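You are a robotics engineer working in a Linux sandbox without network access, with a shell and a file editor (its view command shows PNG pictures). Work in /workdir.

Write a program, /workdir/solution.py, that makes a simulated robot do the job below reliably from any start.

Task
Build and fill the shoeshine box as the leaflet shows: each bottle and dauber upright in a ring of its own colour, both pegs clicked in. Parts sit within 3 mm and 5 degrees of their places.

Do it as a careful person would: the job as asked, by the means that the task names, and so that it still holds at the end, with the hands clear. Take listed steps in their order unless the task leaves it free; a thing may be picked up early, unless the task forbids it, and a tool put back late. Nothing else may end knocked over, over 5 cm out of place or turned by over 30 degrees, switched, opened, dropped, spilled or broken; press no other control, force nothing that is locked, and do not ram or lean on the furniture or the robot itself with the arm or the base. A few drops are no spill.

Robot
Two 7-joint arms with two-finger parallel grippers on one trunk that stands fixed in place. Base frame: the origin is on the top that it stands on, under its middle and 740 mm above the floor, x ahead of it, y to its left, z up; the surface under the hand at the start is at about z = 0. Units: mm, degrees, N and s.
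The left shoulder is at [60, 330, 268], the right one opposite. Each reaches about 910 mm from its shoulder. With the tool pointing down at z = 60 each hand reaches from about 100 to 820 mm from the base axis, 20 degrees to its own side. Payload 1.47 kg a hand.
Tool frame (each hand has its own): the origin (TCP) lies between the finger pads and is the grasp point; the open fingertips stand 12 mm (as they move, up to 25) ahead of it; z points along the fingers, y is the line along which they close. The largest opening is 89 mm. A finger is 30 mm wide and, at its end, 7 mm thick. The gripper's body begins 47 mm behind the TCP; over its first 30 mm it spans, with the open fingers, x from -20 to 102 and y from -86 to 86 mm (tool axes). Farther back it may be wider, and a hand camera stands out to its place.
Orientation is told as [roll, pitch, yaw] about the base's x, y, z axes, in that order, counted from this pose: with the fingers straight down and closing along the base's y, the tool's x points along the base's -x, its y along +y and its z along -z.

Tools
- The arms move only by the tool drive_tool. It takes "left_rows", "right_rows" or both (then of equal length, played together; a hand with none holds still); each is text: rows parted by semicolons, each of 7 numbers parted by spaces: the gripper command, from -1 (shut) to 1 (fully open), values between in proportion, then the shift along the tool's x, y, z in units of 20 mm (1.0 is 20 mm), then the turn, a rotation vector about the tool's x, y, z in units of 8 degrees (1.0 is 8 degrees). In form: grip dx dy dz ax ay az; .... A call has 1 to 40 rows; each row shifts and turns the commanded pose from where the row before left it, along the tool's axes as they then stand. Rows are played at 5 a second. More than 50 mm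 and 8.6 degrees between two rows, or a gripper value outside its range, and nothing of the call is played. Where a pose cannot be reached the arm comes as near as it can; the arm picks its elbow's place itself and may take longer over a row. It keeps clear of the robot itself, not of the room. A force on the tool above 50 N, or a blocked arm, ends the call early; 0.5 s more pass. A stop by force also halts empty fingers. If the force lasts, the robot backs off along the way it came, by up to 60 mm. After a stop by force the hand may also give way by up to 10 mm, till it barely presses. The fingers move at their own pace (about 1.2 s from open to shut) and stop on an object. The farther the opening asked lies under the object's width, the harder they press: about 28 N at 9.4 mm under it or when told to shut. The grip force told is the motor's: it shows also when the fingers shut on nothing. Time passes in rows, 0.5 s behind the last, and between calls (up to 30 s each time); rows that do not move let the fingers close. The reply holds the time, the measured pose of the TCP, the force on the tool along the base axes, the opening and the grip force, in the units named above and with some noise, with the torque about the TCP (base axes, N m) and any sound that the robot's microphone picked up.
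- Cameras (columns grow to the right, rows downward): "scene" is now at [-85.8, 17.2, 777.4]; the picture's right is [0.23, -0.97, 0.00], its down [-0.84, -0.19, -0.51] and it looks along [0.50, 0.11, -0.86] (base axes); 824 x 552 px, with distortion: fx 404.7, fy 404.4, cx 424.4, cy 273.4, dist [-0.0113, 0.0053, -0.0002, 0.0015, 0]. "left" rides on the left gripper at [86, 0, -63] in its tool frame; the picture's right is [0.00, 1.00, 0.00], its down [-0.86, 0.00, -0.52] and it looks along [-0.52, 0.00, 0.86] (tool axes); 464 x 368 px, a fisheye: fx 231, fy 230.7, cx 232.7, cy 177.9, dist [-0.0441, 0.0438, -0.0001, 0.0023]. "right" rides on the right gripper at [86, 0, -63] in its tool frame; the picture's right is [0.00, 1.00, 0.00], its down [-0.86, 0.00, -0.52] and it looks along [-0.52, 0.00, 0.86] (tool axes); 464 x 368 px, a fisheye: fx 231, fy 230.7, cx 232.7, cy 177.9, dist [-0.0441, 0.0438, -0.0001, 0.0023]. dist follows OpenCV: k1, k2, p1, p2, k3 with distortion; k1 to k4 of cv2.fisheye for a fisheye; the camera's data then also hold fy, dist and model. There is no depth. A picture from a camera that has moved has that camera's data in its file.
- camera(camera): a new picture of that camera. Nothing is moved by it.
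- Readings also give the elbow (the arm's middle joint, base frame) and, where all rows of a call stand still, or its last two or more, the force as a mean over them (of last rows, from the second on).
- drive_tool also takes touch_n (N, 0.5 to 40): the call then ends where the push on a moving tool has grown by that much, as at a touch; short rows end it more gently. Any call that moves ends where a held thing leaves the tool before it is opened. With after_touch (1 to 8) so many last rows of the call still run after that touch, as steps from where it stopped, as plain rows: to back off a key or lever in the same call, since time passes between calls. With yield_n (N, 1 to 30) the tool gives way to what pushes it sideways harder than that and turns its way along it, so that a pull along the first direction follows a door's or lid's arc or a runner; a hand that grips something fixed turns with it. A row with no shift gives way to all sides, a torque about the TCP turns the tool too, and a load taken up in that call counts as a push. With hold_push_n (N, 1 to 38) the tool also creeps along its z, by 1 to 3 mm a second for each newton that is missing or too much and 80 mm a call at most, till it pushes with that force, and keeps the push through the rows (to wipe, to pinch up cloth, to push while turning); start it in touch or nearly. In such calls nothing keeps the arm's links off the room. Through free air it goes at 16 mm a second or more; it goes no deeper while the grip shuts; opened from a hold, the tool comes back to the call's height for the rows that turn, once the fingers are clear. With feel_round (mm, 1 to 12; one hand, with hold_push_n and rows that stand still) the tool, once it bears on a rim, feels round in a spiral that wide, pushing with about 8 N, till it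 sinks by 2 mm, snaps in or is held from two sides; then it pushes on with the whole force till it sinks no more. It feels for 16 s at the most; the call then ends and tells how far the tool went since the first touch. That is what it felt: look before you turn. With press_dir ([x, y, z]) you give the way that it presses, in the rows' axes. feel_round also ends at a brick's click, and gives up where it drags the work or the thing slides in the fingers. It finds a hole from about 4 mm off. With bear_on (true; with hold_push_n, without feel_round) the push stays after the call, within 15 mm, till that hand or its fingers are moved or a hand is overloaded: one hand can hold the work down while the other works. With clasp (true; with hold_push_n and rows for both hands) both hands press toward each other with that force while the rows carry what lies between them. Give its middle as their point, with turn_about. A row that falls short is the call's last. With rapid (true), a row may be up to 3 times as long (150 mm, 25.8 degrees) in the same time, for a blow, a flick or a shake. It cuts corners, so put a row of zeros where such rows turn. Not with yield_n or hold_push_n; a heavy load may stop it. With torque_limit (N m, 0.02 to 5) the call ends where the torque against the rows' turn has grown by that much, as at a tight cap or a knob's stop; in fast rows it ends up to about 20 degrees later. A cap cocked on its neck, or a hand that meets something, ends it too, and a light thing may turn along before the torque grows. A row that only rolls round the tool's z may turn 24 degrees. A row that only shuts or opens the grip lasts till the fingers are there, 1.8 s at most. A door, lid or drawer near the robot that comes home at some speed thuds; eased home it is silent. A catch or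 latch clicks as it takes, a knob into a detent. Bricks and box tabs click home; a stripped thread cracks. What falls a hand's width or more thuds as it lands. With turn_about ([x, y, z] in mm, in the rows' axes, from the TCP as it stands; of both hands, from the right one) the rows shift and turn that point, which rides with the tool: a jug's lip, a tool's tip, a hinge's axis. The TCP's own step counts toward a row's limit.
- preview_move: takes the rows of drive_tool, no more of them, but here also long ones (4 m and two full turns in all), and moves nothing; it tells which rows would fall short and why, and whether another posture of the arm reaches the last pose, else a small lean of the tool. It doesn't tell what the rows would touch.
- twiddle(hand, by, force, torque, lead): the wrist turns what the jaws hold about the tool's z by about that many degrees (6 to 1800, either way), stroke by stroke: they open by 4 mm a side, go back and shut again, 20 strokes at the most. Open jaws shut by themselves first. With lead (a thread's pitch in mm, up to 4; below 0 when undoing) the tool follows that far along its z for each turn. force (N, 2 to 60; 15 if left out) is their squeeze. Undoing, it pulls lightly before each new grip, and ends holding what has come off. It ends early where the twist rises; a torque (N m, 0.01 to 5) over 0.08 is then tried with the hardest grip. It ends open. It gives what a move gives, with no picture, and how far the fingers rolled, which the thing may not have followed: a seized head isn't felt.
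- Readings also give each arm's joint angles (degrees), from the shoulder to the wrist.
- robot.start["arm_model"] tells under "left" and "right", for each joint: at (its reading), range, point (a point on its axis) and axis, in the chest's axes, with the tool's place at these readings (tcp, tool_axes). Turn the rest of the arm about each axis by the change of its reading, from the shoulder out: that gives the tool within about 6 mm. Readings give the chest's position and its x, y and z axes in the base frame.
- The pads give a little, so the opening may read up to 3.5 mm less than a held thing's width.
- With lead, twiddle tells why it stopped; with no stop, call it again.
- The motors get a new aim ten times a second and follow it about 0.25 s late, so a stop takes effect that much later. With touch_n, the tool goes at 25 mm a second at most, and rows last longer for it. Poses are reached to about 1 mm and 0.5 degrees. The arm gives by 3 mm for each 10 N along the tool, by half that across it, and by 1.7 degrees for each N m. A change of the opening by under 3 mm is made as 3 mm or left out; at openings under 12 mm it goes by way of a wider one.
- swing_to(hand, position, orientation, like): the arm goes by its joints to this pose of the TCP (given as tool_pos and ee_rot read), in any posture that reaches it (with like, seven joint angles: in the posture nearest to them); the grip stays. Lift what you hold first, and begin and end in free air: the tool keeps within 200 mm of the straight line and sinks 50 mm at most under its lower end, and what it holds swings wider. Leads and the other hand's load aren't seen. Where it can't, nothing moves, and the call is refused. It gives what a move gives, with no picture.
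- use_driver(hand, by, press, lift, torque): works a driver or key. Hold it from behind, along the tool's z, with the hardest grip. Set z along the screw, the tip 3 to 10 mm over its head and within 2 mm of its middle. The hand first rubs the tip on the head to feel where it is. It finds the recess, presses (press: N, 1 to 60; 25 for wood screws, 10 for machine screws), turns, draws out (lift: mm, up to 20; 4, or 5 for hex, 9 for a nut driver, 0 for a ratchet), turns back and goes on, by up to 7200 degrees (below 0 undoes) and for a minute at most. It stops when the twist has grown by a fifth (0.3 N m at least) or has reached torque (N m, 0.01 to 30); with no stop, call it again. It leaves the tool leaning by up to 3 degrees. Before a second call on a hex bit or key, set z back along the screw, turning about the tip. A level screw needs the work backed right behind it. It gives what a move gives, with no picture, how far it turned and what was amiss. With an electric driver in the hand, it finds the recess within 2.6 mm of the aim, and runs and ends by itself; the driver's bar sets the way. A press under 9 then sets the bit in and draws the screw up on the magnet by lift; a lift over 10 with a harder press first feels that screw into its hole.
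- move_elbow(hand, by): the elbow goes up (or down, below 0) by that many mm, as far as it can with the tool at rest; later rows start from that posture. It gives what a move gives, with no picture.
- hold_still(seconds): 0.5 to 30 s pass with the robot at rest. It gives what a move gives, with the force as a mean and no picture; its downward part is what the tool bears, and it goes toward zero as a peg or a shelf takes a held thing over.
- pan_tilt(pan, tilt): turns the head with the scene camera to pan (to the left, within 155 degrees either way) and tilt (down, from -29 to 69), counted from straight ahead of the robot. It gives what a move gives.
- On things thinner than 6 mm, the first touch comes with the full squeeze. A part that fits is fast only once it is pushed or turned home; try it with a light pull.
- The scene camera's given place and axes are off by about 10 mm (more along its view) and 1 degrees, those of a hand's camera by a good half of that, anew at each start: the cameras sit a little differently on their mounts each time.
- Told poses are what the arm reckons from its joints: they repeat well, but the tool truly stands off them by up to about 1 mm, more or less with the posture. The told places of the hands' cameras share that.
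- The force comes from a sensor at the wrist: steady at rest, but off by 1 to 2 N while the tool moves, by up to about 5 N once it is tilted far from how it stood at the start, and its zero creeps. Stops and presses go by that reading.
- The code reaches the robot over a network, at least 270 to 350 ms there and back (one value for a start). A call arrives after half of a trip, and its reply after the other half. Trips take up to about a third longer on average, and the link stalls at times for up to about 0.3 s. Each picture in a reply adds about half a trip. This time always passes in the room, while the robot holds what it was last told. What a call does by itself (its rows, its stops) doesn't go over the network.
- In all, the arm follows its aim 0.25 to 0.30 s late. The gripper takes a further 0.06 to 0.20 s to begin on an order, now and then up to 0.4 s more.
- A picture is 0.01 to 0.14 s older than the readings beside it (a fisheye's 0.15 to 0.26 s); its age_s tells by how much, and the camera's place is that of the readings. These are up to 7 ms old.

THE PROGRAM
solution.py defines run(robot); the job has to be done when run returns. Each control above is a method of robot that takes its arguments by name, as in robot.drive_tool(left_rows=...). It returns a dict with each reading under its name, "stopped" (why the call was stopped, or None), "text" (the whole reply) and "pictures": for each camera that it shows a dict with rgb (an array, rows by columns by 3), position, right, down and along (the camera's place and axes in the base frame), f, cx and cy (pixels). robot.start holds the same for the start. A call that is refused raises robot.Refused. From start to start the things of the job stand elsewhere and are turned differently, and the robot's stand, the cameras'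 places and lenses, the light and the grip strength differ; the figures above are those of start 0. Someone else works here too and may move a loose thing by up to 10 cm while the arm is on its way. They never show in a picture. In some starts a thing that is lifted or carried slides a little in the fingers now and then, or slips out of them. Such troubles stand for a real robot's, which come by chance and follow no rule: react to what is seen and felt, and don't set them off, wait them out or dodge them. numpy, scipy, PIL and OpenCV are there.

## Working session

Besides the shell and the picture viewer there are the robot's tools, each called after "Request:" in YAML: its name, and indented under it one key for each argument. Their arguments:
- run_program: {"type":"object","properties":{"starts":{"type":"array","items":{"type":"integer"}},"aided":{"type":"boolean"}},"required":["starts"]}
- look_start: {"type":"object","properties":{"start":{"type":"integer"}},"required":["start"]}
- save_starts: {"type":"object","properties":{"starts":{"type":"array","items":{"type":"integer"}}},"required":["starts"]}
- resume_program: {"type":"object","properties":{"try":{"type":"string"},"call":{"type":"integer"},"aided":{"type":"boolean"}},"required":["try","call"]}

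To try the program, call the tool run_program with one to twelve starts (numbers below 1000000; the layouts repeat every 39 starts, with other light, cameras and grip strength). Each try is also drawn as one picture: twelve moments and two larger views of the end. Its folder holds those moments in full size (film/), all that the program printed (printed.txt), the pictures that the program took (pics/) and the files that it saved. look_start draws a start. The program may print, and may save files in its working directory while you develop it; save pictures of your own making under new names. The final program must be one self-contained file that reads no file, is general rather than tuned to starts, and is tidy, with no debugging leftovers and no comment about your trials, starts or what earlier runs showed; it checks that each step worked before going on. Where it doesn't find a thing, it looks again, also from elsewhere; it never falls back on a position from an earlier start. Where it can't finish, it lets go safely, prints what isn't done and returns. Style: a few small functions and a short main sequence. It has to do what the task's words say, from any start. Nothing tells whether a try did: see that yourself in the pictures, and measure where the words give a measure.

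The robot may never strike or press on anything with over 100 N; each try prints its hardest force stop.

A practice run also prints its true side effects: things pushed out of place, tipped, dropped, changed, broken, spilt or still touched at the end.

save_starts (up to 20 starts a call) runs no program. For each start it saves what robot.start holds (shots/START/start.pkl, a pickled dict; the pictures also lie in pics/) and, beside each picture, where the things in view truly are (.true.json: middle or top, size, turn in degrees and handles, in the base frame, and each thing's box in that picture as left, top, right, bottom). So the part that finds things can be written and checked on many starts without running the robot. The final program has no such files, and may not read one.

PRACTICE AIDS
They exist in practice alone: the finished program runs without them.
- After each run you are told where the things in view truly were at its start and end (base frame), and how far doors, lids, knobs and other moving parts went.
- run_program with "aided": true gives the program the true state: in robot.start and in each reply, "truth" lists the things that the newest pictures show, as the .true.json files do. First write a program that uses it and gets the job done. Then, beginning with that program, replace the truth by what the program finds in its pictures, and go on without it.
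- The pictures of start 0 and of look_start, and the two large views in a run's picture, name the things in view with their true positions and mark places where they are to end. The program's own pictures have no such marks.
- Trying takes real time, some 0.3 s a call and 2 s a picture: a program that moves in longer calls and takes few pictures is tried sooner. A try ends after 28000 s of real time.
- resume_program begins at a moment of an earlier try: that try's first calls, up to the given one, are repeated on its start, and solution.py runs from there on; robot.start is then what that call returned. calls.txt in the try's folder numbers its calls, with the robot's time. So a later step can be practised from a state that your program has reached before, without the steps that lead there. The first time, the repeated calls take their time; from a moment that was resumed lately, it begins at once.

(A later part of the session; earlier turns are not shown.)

Request:
run_program:
  starts: [143,140,120,123,126,129,132,135,146,152]
  aided: true

```text
start 143: the program ran to its end; ended at 1087 s after 557 calls; force stops 0; side effects: shine peg is still touched; picture: runs/035_start143/film.png
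truly, at the start (base frame, mm): shoeshine frame middle [368.0, 57.0, 75.0], turned -28.0 degrees; side board middle [240.0, -290.0, 31.0], turned -90.0 degrees; side board middle [290.0, -290.0, 31.0], turned -90.0 degrees; cream bottle middle [233.0, 398.0, 44.0], turned -115.0 degrees; cream dauber middle [315.0, 340.0, 43.0], turned 12.0 degrees; cream bottle middle [108.0, -59.0, 44.0], turned 33.0 degrees; cream dauber middle [431.0, 244.0, 43.0], turned 9.0 degrees; cream bottle middle [305.0, 265.0, 44.0], turned -171.0 degrees; cream dauber middle [198.0, 240.0, 43.0], turned 68.0 degrees; cream bottle middle [247.0, 492.0, 44.0], turned -147.0 degrees; cream dauber middle [368.0, 234.0, 43.0], turned 113.0 degrees; hole plate middle [487.0, 507.0, 16.0], turned 5.0 degrees; top bar middle [363.0, -323.0, 19.0], turned -90.0 degrees; footrest middle [612.0, -345.0, 14.0], turned 70.0 degrees; lock peg middle [454.0, -258.0, 21.0], turned 73.0 degrees; lock peg middle [40.0, -122.0, 21.0], turned -108.0 degrees
truly, at the end (base frame, mm): shoeshine frame middle [367.0, 55.0, 75.0], turned -28.0 degrees; side board middle [400.0, 115.0, 38.0], turned -28.0 degrees; side board middle [336.0, -4.0, 38.0], turned 152.0 degrees; cream bottle middle [432.0, -9.0, 57.0], turned 34.0 degrees; cream dauber middle [461.0, 46.0, 56.0], turned -62.0 degrees; cream bottle middle [379.0, 19.0, 57.0], turned 79.0 degrees; cream dauber middle [409.0, 73.0, 56.0], turned 71.0 degrees; cream bottle middle [328.0, 46.0, 57.0], turned -169.0 degrees; cream dauber middle [359.0, 101.0, 56.0], turned -142.0 degrees; cream bottle middle [277.0, 72.0, 57.0], turned 140.0 degrees; cream dauber middle [307.0, 128.0, 56.0], turned 100.0 degrees; hole plate middle [367.0, 56.0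, 54.0], turned 152.0 degrees; top bar middle [367.0, 56.0, 146.0], turned 152.0 degrees; footrest middle [612.0, -345.0, 14.0], turned 70.0 degrees; lock peg middle [345.0, -14.0, 296.0], turned -26.0 degrees; lock peg middle [486.0, -8.0, 143.0], turned -137.0 degrees
board: dropped on purpose
peg: dropped on purpose
peg: dropped on purpose
peg: out of reach
peg: out of reach
peg: out of reach
peg: out of reach
peg: out of reach
peg: out of reach
peg: out of reach
peg: there is no room to set it down
peg: there is no room to set it down
peg: there is no room to set it down
peg: there is no room to set it down
peg: there is no room to set it down
peg: there is no room to set it down
peg: there is no room to set it down
peg: there is no room to set it down
peg: there is no room to set it down
peg: there is no room to set it down
peg: there is no room to set it down
peg: there is no room to set it down
peg: there is no room to set it down
peg: there is no room to set it down
peg: there is no room to set it down
peg: there is no room to set it down
peg: there is no room to set it down
peg: there is no room to set it down
peg: there is no room to set it down
peg: there is no room to set it down
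peg: there is no room to set it down
peg: there is no room to set it down
peg: there is no room to set it down
peg: there is no room to set it down
peg: there is no room to set it down
peg: there is no room to set it down
peg: there is no room to set it down
peg: there is no room to set it down
peg: there is no room to set it down
peg: there is no room to set it down
the hands are not parked: there is no room to set it down
not done: rest, peg

start 140: the program ran to its end; ended at 1618 s after 806 calls; force stops 0; side effects: none; picture: runs/035_start140/film.png
truly, at the start (base frame, mm): shoeshine frame middle [218.0, 64.0, 75.0], turned -79.0 degrees; side board middle [240.0, -240.0, 31.0], turned -90.0 degrees; side board middle [290.0, -240.0, 31.0], turned -90.0 degrees; cream bottle middle [401.0, 188.0, 44.0], turned 92.0 degrees; cream dauber middle [322.0, 378.0, 43.0], turned -147.0 degrees; cream bottle middle [234.0, 494.0, 44.0], turned -53.0 degrees; cream dauber middle [84.0, 473.0, 43.0], turned -155.0 degrees; cream bottle middle [66.0, 214.0, 44.0], turned -114.0 degrees; cream dauber middle [202.0, 257.0, 43.0], turned -93.0 degrees; cream bottle middle [383.0, 19.0, 44.0], turned 36.0 degrees; cream dauber middle [324.0, 482.0, 43.0], turned -66.0 degrees; hole plate middle [441.0, 396.0, 16.0], turned -84.0 degrees; top bar middle [366.0, -212.0, 19.0], turned -91.0 degrees; footrest middle [592.0, -194.0, 14.0], turned -18.0 degrees; lock peg middle [411.0, -460.0, 21.0], turned 132.0 degrees; lock peg middle [622.0, -343.0, 21.0], turned -123.0 degrees
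truly, at the end (base frame, mm): shoeshine frame middle [219.0, 64.0, 75.0], turned -79.0 degrees; side board middle [286.0, 77.0, 38.0], turned -79.0 degrees; side board middle [152.0, 51.0, 38.0], turned -79.0 degrees; cream bottle middle [229.0, 154.0, 57.0], turned 28.0 degrees; cream dauber middle [168.0, 143.0, 56.0], turned 119.0 degrees; cream bottle middle [241.0, 97.0, 57.0], turned 168.0 degrees; cream dauber middle [178.0, 86.0, 56.0], turned 5.0 degrees; cream bottle middle [252.0, 40.0, 57.0], turned 2.0 degrees; cream dauber middle [191.0, 29.0, 56.0], turned -97.0 degrees; cream bottle middle [263.0, -18.0, 57.0], turned 92.0 degrees; cream dauber middle [202.0, -28.0, 56.0], turned 170.0 degrees; hole plate middle [219.0, 64.0, 54.0], turned -79.0 degrees; top bar middle [220.0, 64.0, 146.0], turned -79.0 degrees; footrest middle [219.0, 64.0, 164.0], turned -79.0 degrees; lock peg middle [194.0, 195.0, 143.0], turned 93.0 degrees; lock peg middle [245.0, -68.0, 143.0], turned -86.0 degrees
board: dropped on purpose
bar: the fingers missed it
peg: dropped on purpose
peg: dropped on purpose
rest: dropped on purpose
the box is built and filled

start 120: the program ran to its end; ended at 1456 s after 719 calls; force stops 0; side effects: shine side was dropped, not set down; shine bar was dropped, not set down; picture: runs/035_start120/film.png
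truly, at the start (base frame, mm): shoeshine frame middle [285.0, -131.0, 75.0], turned -172.0 degrees; side board middle [240.0, -440.0, 31.0], turned -90.0 degrees; side board middle [290.0, -440.0, 31.0], turned -90.0 degrees; cream bottle middle [308.0, 84.0, 44.0], turned -73.0 degrees; cream dauber middle [503.0, -65.0, 43.0], turned 151.0 degrees; cream bottle middle [410.0, -307.0, 44.0], turned 15.0 degrees; cream dauber middle [412.0, 112.0, 43.0], turned 80.0 degrees; cream bottle middle [333.0, 303.0, 44.0], turned -13.0 degrees; cream dauber middle [330.0, 20.0, 43.0], turned 142.0 degrees; cream bottle middle [101.0, 121.0, 44.0], turned 26.0 degrees; cream dauber middle [66.0, -48.0, 43.0], turned -10.0 degrees; hole plate middle [469.0, 315.0, 16.0], turned 103.0 degrees; top bar middle [462.0, -702.0, 19.0], turned -8.0 degrees; footrest middle [543.0, -455.0, 14.0], turned 163.0 degrees; lock peg middle [258.0, -261.0, 21.0], turned -60.0 degrees; lock peg middle [600.0, -599.0, 21.0], turned -177.0 degrees
truly, at the end (base frame, mm): shoeshine frame middle [284.0, -129.0, 75.0], turned -172.0 degrees; side board middle [293.0, -196.0, 38.0], turned 8.0 degrees; side board middle [275.0, -61.0, 38.0], turned -172.0 degrees; cream bottle middle [194.0, -114.0, 57.0], turned -21.0 degrees; cream dauber middle [201.0, -175.0, 56.0], turned 128.0 degrees; cream bottle middle [252.0, -106.0, 57.0], turned 112.0 degrees; cream dauber middle [259.0, -168.0, 56.0], turned 13.0 degrees; cream bottle middle [308.0, -100.0, 57.0], turned -140.0 degrees; cream dauber middle [317.0, -160.0, 56.0], turned 105.0 degrees; cream bottle middle [367.0, -92.0, 57.0], turned -72.0 degrees; cream dauber middle [375.0, -153.0, 56.0], turned -108.0 degrees; hole plate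 middle [284.0, -130.0, 54.0], turned 8.0 degrees; top bar middle [284.0, -128.0, 146.0], turned 8.0 degrees; footrest middle [285.0, -129.0, 164.0], turned 8.0 degrees; lock peg middle [151.0, -146.0, 143.0], turned -39.0 degrees; lock peg middle [417.0, -111.0, 143.0], turned -107.0 degrees
board: dropped on purpose
board: dropped on purpose
bar: dropped on purpose
peg: dropped on purpose
the box is built and filled

start 123: the program ran to its end; ended at 1103 s after 480 calls; force stops 0; side effects: none; picture: runs/035_start123/film.png
truly, at the start (base frame, mm): shoeshine frame middle [231.0, -157.0, 75.0], turned 177.0 degrees; side board middle [240.0, -440.0, 31.0], turned -90.0 degrees; side board middle [290.0, -440.0, 31.0], turned -90.0 degrees; cream bottle middle [102.0, 120.0, 44.0], turned 19.0 degrees; cream dauber middle [111.0, 54.0, 43.0], turned -57.0 degrees; cream bottle middle [472.0, 0.0, 44.0], turned -21.0 degrees; cream dauber middle [423.0, -63.0, 43.0], turned -63.0 degrees; cream bottle middle [340.0, 158.0, 44.0], turned -6.0 degrees; cream dauber middle [212.0, 398.0, 43.0], turned -36.0 degrees; cream bottle middle [252.0, 62.0, 44.0], turned 116.0 degrees; cream dauber middle [265.0, 123.0, 43.0], turned -28.0 degrees; hole plate middle [383.0, 286.0, 16.0], turned 12.0 degrees; top bar middle [362.0, -461.0, 19.0], turned -98.0 degrees; footrest middle [604.0, -425.0, 14.0], turned 168.0 degrees; lock peg middle [587.0, -555.0, 21.0], turned 28.0 degrees; lock peg middle [118.0, -474.0, 21.0], turned -111.0 degrees
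truly, at the end (base frame, mm): shoeshine frame middle [232.0, -156.0, 75.0], turned 177.0 degrees; side board middle [240.0, -440.0, 31.0], turned -90.0 degrees; side board middle [236.0, -88.0, 38.0], turned -3.0 degrees; cream bottle middle [102.0, 120.0, 44.0], turned 19.0 degrees; cream dauber middle [111.0, 54.0, 43.0], turned -57.0 degrees; cream bottle middle [472.0, 0.0, 44.0], turned -21.0 degrees; cream dauber middle [423.0, -63.0, 43.0], turned -63.0 degrees; cream bottle middle [340.0, 158.0, 44.0], turned -6.0 degrees; cream dauber middle [212.0, 398.0, 43.0], turned -36.0 degrees; cream bottle middle [252.0, 62.0, 44.0], turned 116.0 degrees; cream dauber middle [265.0, 123.0, 43.0], turned -28.0 degrees; hole plate middle [383.0, 286.0, 16.0], turned 12.0 degrees; top bar middle [401.0, -411.0, 19.0], turned -97.0 degrees; footrest middle [604.0, -425.0, 14.0], turned 168.0 degrees; lock peg middle [587.0, -555.0, 21.0], turned 28.0 degrees; lock peg middle [118.0, -474.0, 21.0], turned -111.0 degrees
board: dropped on purpose
board: it is not felt in its seat
board: it is not felt in its seat
board: it is not felt in its seat
board: it is not felt in its seat
board: it is not felt in its seat
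not done: plate, rest, bar, board, board, black bottle, brown bottle, red bottle, blue bottle, black dauber, brown dauber, red dauber, blue dauber, peg, peg

start 126: the program ran to its end; ended at 1409 s after 699 calls; force stops 0; side effects: shine bar was dropped, not set down; shine side was dropped, not set down; picture: runs/035_start126/film.png
truly, at the start (base frame, mm): shoeshine frame middle [420.0, -85.0, 75.0], turned 70.0 degrees; side board middle [240.0, -390.0, 31.0], turned -90.0 degrees; side board middle [290.0, -390.0, 31.0], turned -90.0 degrees; cream bottle middle [268.0, 378.0, 44.0], turned 101.0 degrees; cream dauber middle [184.0, 149.0, 43.0], turned -38.0 degrees; cream bottle middle [240.0, 469.0, 44.0], turned -59.0 degrees; cream dauber middle [347.0, 226.0, 43.0], turned -123.0 degrees; cream bottle middle [411.0, 135.0, 44.0], turned -177.0 degrees; cream dauber middle [134.0, 169.0, 43.0], turned -122.0 degrees; cream bottle middle [200.0, 48.0, 44.0], turned 50.0 degrees; cream dauber middle [291.0, 258.0, 43.0], turned 68.0 degrees; hole plate middle [582.0, 235.0, 16.0], turned -1.0 degrees; top bar middle [540.0, -606.0, 19.0], turned -14.0 degrees; footrest middle [499.0, -421.0, 14.0], turned -8.0 degrees; lock peg middle [580.0, -343.0, 21.0], turned -165.0 degrees; lock peg middle [466.0, -313.0, 21.0], turned 165.0 degrees
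truly, at the end (base frame, mm): shoeshine frame middle [419.0, -86.0, 75.0], turned 70.0 degrees; side board middle [483.0, -109.0, 38.0], turned -110.0 degrees; side board middle [355.0, -63.0, 38.0], turned 70.0 degrees; cream bottle middle [473.0, -13.0, 57.0], turned -23.0 degrees; cream dauber middle [414.0, 9.0, 56.0], turned -83.0 degrees; cream bottle middle [454.0, -68.0, 57.0], turned -124.0 degrees; cream dauber middle [395.0, -47.0, 56.0], turned -143.0 degrees; cream bottle middle [433.0, -123.0, 57.0], turned 148.0 degrees; cream dauber middle [376.0, -101.0, 56.0], turned 171.0 degrees; cream bottle middle [414.0, -176.0, 57.0], turned 45.0 degrees; cream dauber middle [356.0, -156.0, 56.0], turned 151.0 degrees; hole plate middle [418.0, -86.0, 54.0], turned -110.0 degrees; top bar middle [419.0, -85.0, 146.0], turned 70.0 degrees; footrest middle [418.0, -84.0, 164.0], turned -109.0 degrees; lock peg middle [374.0, -212.0, 143.0], turned -135.0 degrees; lock peg middle [464.0, 41.0, 143.0], turned -136.0 degrees
board: dropped on purpose
board: dropped on purpose
bar: dropped on purpose
peg: dropped on purpose
the box is built and filled

start 129: the program ran to its end; ended at 1074 s after 451 calls; force stops 0; side effects: none; picture: runs/035_start129/film.png
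truly, at the start (base frame, mm): shoeshine frame middle [365.0, 28.0, 75.0], turned 99.0 degrees; side board middle [190.0, -340.0, 31.0], turned -90.0 degrees; side board middle [240.0, -340.0, 31.0], turned -90.0 degrees; cream bottle middle [217.0, 350.0, 44.0], turned -113.0 degrees; cream dauber middle [163.0, 19.0, 43.0], turned -105.0 degrees; cream bottle middle [165.0, 343.0, 44.0], turned 70.0 degrees; cream dauber middle [256.0, 253.0, 43.0], turned 36.0 degrees; cream bottle middle [197.0, 443.0, 44.0], turned -40.0 degrees; cream dauber middle [69.0, 167.0, 43.0], turned 113.0 degrees; cream bottle middle [80.0, 76.0, 44.0], turned 9.0 degrees; cream dauber middle [318.0, 446.0, 43.0], turned 95.0 degrees; hole plate middle [458.0, 316.0, 16.0], turned -157.0 degrees; top bar middle [300.0, -418.0, 19.0], turned -93.0 degrees; footrest middle [476.0, -295.0, 14.0], turned 180.0 degrees; lock peg middle [427.0, -381.0, 21.0], turned 83.0 degrees; lock peg middle [627.0, -339.0, 21.0], turned 114.0 degrees
truly, at the end (base frame, mm): shoeshine frame middle [363.0, 28.0, 75.0], turned 99.0 degrees; side board middle [297.0, 16.0, 38.0], turned -81.0 degrees; side board middle [218.0, -330.0, 24.0], turned -98.0 degrees; cream bottle middle [217.0, 350.0, 44.0], turned -113.0 degrees; cream dauber middle [163.0, 19.0, 43.0], turned -105.0 degrees; cream bottle middle [165.0, 343.0, 44.0], turned 70.0 degrees; cream dauber middle [256.0, 253.0, 43.0], turned 36.0 degrees; cream bottle middle [197.0, 443.0, 44.0], turned -40.0 degrees; cream dauber middle [69.0, 167.0, 43.0], turned 113.0 degrees; cream bottle middle [80.0, 76.0, 44.0], turned 9.0 degrees; cream dauber middle [318.0, 446.0, 43.0], turned 95.0 degrees; hole plate middle [458.0, 316.0,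 16.0], turned -157.0 degrees; top bar middle [300.0, -418.0, 19.0], turned -93.0 degrees; footrest middle [476.0, -295.0, 14.0], turned 180.0 degrees; lock peg middle [427.0, -381.0, 21.0], turned 83.0 degrees; lock peg middle [627.0, -339.0, 21.0], turned 114.0 degrees
board: dropped on purpose
board: it is not felt in its seat
board: the fingers missed it
board: the fingers missed it
board: the fingers missed it
board: the fingers missed it
not done: plate, rest, bar, board, black bottle, brown bottle, red bottle, blue bottle, black dauber, brown dauber, red dauber, blue dauber, peg, peg

start 132: the program ran to its end; ended at 1969 s after 978 calls; force stops 0; side effects: none; picture: runs/035_start132/film.png
truly, at the start (base frame, mm): shoeshine frame middle [328.0, -215.0, 75.0], turned -89.0 degrees; side board middle [240.0, -540.0, 31.0], turned -90.0 degrees; side board middle [290.0, -540.0, 31.0], turned -90.0 degrees; cream bottle middle [290.0, 142.0, 44.0], turned 17.0 degrees; cream dauber middle [488.0, -99.0, 43.0], turned 14.0 degrees; cream bottle middle [80.0, 86.0, 44.0], turned 53.0 degrees; cream dauber middle [63.0, 184.0, 43.0], turned -79.0 degrees; cream bottle middle [412.0, 221.0, 44.0], turned -6.0 degrees; cream dauber middle [166.0, -226.0, 43.0], turned 33.0 degrees; cream bottle middle [264.0, 21.0, 44.0], turned 130.0 degrees; cream dauber middle [164.0, -128.0, 43.0], turned -60.0 degrees; hole plate middle [485.0, 121.0, 16.0], turned 176.0 degrees; top bar middle [352.0, -561.0, 19.0], turned -90.0 degrees; footrest middle [638.0, -590.0, 14.0], turned -52.0 degrees; lock peg middle [485.0, -543.0, 21.0], turned 79.0 degrees; lock peg middle [491.0, -609.0, 21.0], turned -91.0 degrees
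truly, at the end (base frame, mm): shoeshine frame middle [341.0, -213.0, 75.0], turned -95.0 degrees; side board middle [408.0, -219.0, 38.0], turned 85.0 degrees; side board middle [273.0, -207.0, 38.0], turned 85.0 degrees; cream bottle middle [377.0, -130.0, 57.0], turned -18.0 degrees; cream dauber middle [314.0, -122.0, 56.0], turned -111.0 degrees; cream bottle middle [371.0, -187.0, 57.0], turned 32.0 degrees; cream dauber middle [309.0, -180.0, 56.0], turned 82.0 degrees; cream bottle middle [365.0, -246.0, 57.0], turned -71.0 degrees; cream dauber middle [303.0, -239.0, 56.0], turned 15.0 degrees; cream bottle middle [360.0, -303.0, 57.0], turned 155.0 degrees; cream dauber middle [298.0, -297.0, 56.0], turned -34.0 degrees; hole plate middle [341.0, -213.0, 54.0], turned -96.0 degrees; top bar middle [341.0, -212.0, 146.0], turned 85.0 degrees; footrest middle [340.0, -212.0, 164.0], turned -95.0 degrees; lock peg middle [328.0, -346.0, 143.0], turned 106.0 degrees; lock peg middle [353.0, -79.0, 143.0], turned 167.0 degrees
board: dropped on purpose
board: it does not go in
board: it touched down early
plate: dropped on purpose
peg: dropped on purpose
peg: dropped on purpose
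peg: out of reach
peg: out of reach
peg: it touched down early
the box is built and filled

start 135: the program ran to its end; ended at 1010 s after 411 calls; force stops 0; side effects: none; picture: runs/035_start135/film.png
truly, at the start (base frame, mm): shoeshine frame middle [325.0, 180.0, 75.0], turned -90.0 degrees; side board middle [240.0, -140.0, 31.0], turned -90.0 degrees; side board middle [290.0, -140.0, 31.0], turned -90.0 degrees; cream bottle middle [67.0, 539.0, 44.0], turned -148.0 degrees; cream dauber middle [203.0, 310.0, 43.0], turned -116.0 degrees; cream bottle middle [147.0, 130.0, 44.0], turned -162.0 degrees; cream dauber middle [308.0, 430.0, 43.0], turned 123.0 degrees; cream bottle middle [234.0, 689.0, 44.0], turned -108.0 degrees; cream dauber middle [425.0, 693.0, 43.0], turned -58.0 degrees; cream bottle middle [228.0, 364.0, 44.0], turned 11.0 degrees; cream dauber middle [245.0, 414.0, 43.0], turned -94.0 degrees; hole plate middle [414.0, 485.0, 16.0], turned -96.0 degrees; top bar middle [363.0, -159.0, 19.0], turned -91.0 degrees; footrest middle [451.0, -124.0, 14.0], turned -94.0 degrees; lock peg middle [570.0, -88.0, 21.0], turned 69.0 degrees; lock peg middle [471.0, -349.0, 21.0], turned 180.0 degrees
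truly, at the end (base frame, mm): shoeshine frame middle [325.0, 180.0, 75.0], turned -90.0 degrees; side board middle [272.0, -121.0, 27.0], turned -90.0 degrees; side board middle [293.0, -137.0, 31.0], turned -90.0 degrees; cream bottle middle [67.0, 539.0, 44.0], turned -148.0 degrees; cream dauber middle [203.0, 310.0, 43.0], turned -116.0 degrees; cream bottle middle [147.0, 130.0, 44.0], turned -162.0 degrees; cream dauber middle [308.0, 430.0, 43.0], turned 123.0 degrees; cream bottle middle [234.0, 689.0, 44.0], turned -108.0 degrees; cream dauber middle [425.0, 693.0, 43.0], turned -58.0 degrees; cream bottle middle [228.0, 364.0, 44.0], turned 11.0 degrees; cream dauber middle [245.0, 414.0, 43.0], turned -94.0 degrees; hole plate middle [414.0, 485.0, 16.0], turned -96.0 degrees; top bar middle [363.0, -159.0, 19.0], turned -91.0 degrees; footrest middle [451.0, -124.0, 14.0], turned -94.0 degrees; lock peg middle [570.0, -88.0, 21.0], turned 69.0 degrees; lock peg middle [471.0, -349.0, 21.0], turned 180.0 degrees
board: dropped on purpose
board: dropped on purpose
board: no hand reaches it
board: it had to be drawn clear first
board: the fingers missed it
board: no hand reaches it
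not done: plate, rest, bar, board, board, black bottle, brown bottle, red bottle, blue bottle, black dauber, brown dauber, red dauber, blue dauber, peg, peg

start 146: the program ran to its end; ended at 578 s after 248 calls; force stops 0; side effects: shine side is still touched; picture: runs/035_start146/film.png
truly, at the start (base frame, mm): shoeshine frame middle [274.0, 43.0, 75.0], turned -84.0 degrees; side board middle [190.0, -290.0, 31.0], turned -90.0 degrees; side board middle [240.0, -290.0, 31.0], turned -90.0 degrees; cream bottle middle [187.0, 354.0, 44.0], turned 54.0 degrees; cream dauber middle [413.0, 201.0, 43.0], turned -71.0 degrees; cream bottle middle [120.0, 69.0, 44.0], turned -22.0 degrees; cream dauber middle [277.0, 394.0, 43.0], turned 28.0 degrees; cream bottle middle [302.0, 568.0, 44.0], turned 96.0 degrees; cream dauber middle [348.0, 415.0, 43.0], turned 114.0 degrees; cream bottle middle [412.0, 130.0, 44.0], turned 72.0 degrees; cream dauber middle [303.0, 338.0, 43.0], turned 4.0 degrees; hole plate middle [499.0, 408.0, 16.0], turned -110.0 degrees; top bar middle [293.0, -331.0, 19.0], turned -92.0 degrees; footrest middle [377.0, -244.0, 14.0], turned -94.0 degrees; lock peg middle [536.0, -277.0, 21.0], turned 29.0 degrees; lock peg middle [472.0, -284.0, 21.0], turned -169.0 degrees
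truly, at the end (base frame, mm): shoeshine frame middle [291.0, 135.0, 75.0], turned -66.0 degrees; side board middle [480.0, 63.0, 4.0], turned 90.0 degrees; side board middle [301.0, -131.0, 210.0], turned -65.0 degrees; cream dauber middle [413.0, 201.0, 43.0], turned -71.0 degrees; cream bottle middle [120.0, 69.0, 44.0], turned -22.0 degrees; cream dauber middle [348.0, 415.0, 43.0], turned 114.0 degrees; cream bottle middle [412.0, 130.0, 44.0], turned 72.0 degrees; cream dauber middle [303.0, 338.0, 43.0], turned 4.0 degrees; hole plate middle [499.0, 408.0, 16.0], turned -110.0 degrees; top bar middle [293.0, -331.0, 19.0], turned -92.0 degrees; footrest middle [377.0, -244.0, 14.0], turned -94.0 degrees; lock peg middle [536.0, -277.0, 21.0], turned 29.0 degrees; lock peg middle [472.0, -284.0, 21.0], turned -169.0 degrees; leaflet middle [604.0, 13.0, 133.0], turned -90.0 degrees
board: dropped on purpose
board: dropped on purpose
board: out of reach
board: out of reach
board: the hand does not get down to it
board: out of reach
board: there is no room to set it down
board: there is no room to set it down
board: there is no room to set it down
board: there is no room to set it down
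board: there is no room to set it down
board: there is no room to set it down
board: there is no room to set it down
board: there is no room to set it down
board: there is no room to set it down
board: there is no room to set it down
board: there is no room to set it down
board: there is no room to set it down
board: there is no room to set it down
board: there is no room to set it down
board: there is no room to set it down
board: there is no room to set it down
board: there is no room to set it down
board: there is no room to set it down
board: there is no room to set it down
board: there is no room to set it down
board: there is no room to set it down
board: there is no room to set it down
board: there is no room to set it down
board: there is no room to set it down
board: there is no room to set it down
board: there is no room to set it down
board: there is no room to set it down
board: there is no room to set it down
board: there is no room to set it down
board: there is no room to set it down
board: there is no room to set it down
board: there is no room to set it down
board: there is no room to set it down
the hands are not parked: there is no room to set it down
not done: plate, rest, bar, board, board, black bottle, brown bottle, red bottle, blue bottle, black dauber, brown dauber, red dauber, blue dauber, peg, peg

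start 152: the program ran to its end; ended at 1048 s after 429 calls; force stops 0; side effects: none; picture: runs/035_start152/film.png
truly, at the start (base frame, mm): shoeshine frame middle [390.0, 15.0, 75.0], turned -175.0 degrees; side board middle [240.0, -240.0, 31.0], turned -90.0 degrees; side board middle [290.0, -240.0, 31.0], turned -90.0 degrees; cream bottle middle [265.0, 420.0, 44.0], turned -166.0 degrees; cream dauber middle [304.0, 167.0, 43.0], turned -48.0 degrees; cream bottle middle [170.0, 367.0, 44.0], turned 111.0 degrees; cream dauber middle [349.0, 546.0, 43.0], turned -3.0 degrees; cream bottle middle [262.0, 254.0, 44.0], turned -73.0 degrees; cream dauber middle [264.0, 316.0, 43.0], turned -173.0 degrees; cream bottle middle [140.0, 45.0, 44.0], turned -115.0 degrees; cream dauber middle [232.0, 166.0, 43.0], turned 14.0 degrees; hole plate middle [428.0, 336.0, 16.0], turned 82.0 degrees; top bar middle [369.0, -284.0, 19.0], turned -93.0 degrees; footrest middle [482.0, -201.0, 14.0], turned -89.0 degrees; lock peg middle [481.0, -458.0, 21.0], turned -25.0 degrees; lock peg middle [623.0, -346.0, 21.0], turned -19.0 degrees
truly, at the end (base frame, mm): shoeshine frame middle [390.0, 15.0, 75.0], turned -175.0 degrees; side board middle [243.0, -239.0, 31.0], turned -90.0 degrees; side board middle [257.0, -224.0, 31.0], turned -90.0 degrees; cream bottle middle [265.0, 420.0, 44.0], turned -166.0 degrees; cream dauber middle [304.0, 167.0, 43.0], turned -48.0 degrees; cream bottle middle [170.0, 367.0, 44.0], turned 111.0 degrees; cream dauber middle [349.0, 546.0, 43.0], turned -3.0 degrees; cream bottle middle [262.0, 254.0, 44.0], turned -73.0 degrees; cream dauber middle [264.0, 316.0, 43.0], turned -173.0 degrees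; cream bottle middle [140.0, 45.0, 44.0], turned -115.0 degrees; cream dauber middle [232.0, 166.0, 43.0], turned 14.0 degrees; hole plate middle [428.0, 336.0, 16.0], turned 82.0 degrees; top bar middle [369.0, -284.0, 19.0], turned -93.0 degrees; footrest middle [482.0, -201.0, 14.0], turned -89.0 degrees; lock peg middle [481.0, -458.0, 21.0], turned -25.0 degrees; lock peg middle [623.0, -346.0, 21.0], turned -19.0 degrees
board: dropped on purpose
board: dropped on purpose
board: the fingers missed it
board: the fingers missed it
board: no hand reaches it
board: the fingers missed it
not done: plate, rest, bar, board, board, black bottle, brown bottle, red bottle, blue bottle, black dauber, brown dauber, red dauber, blue dauber, peg, peg
```

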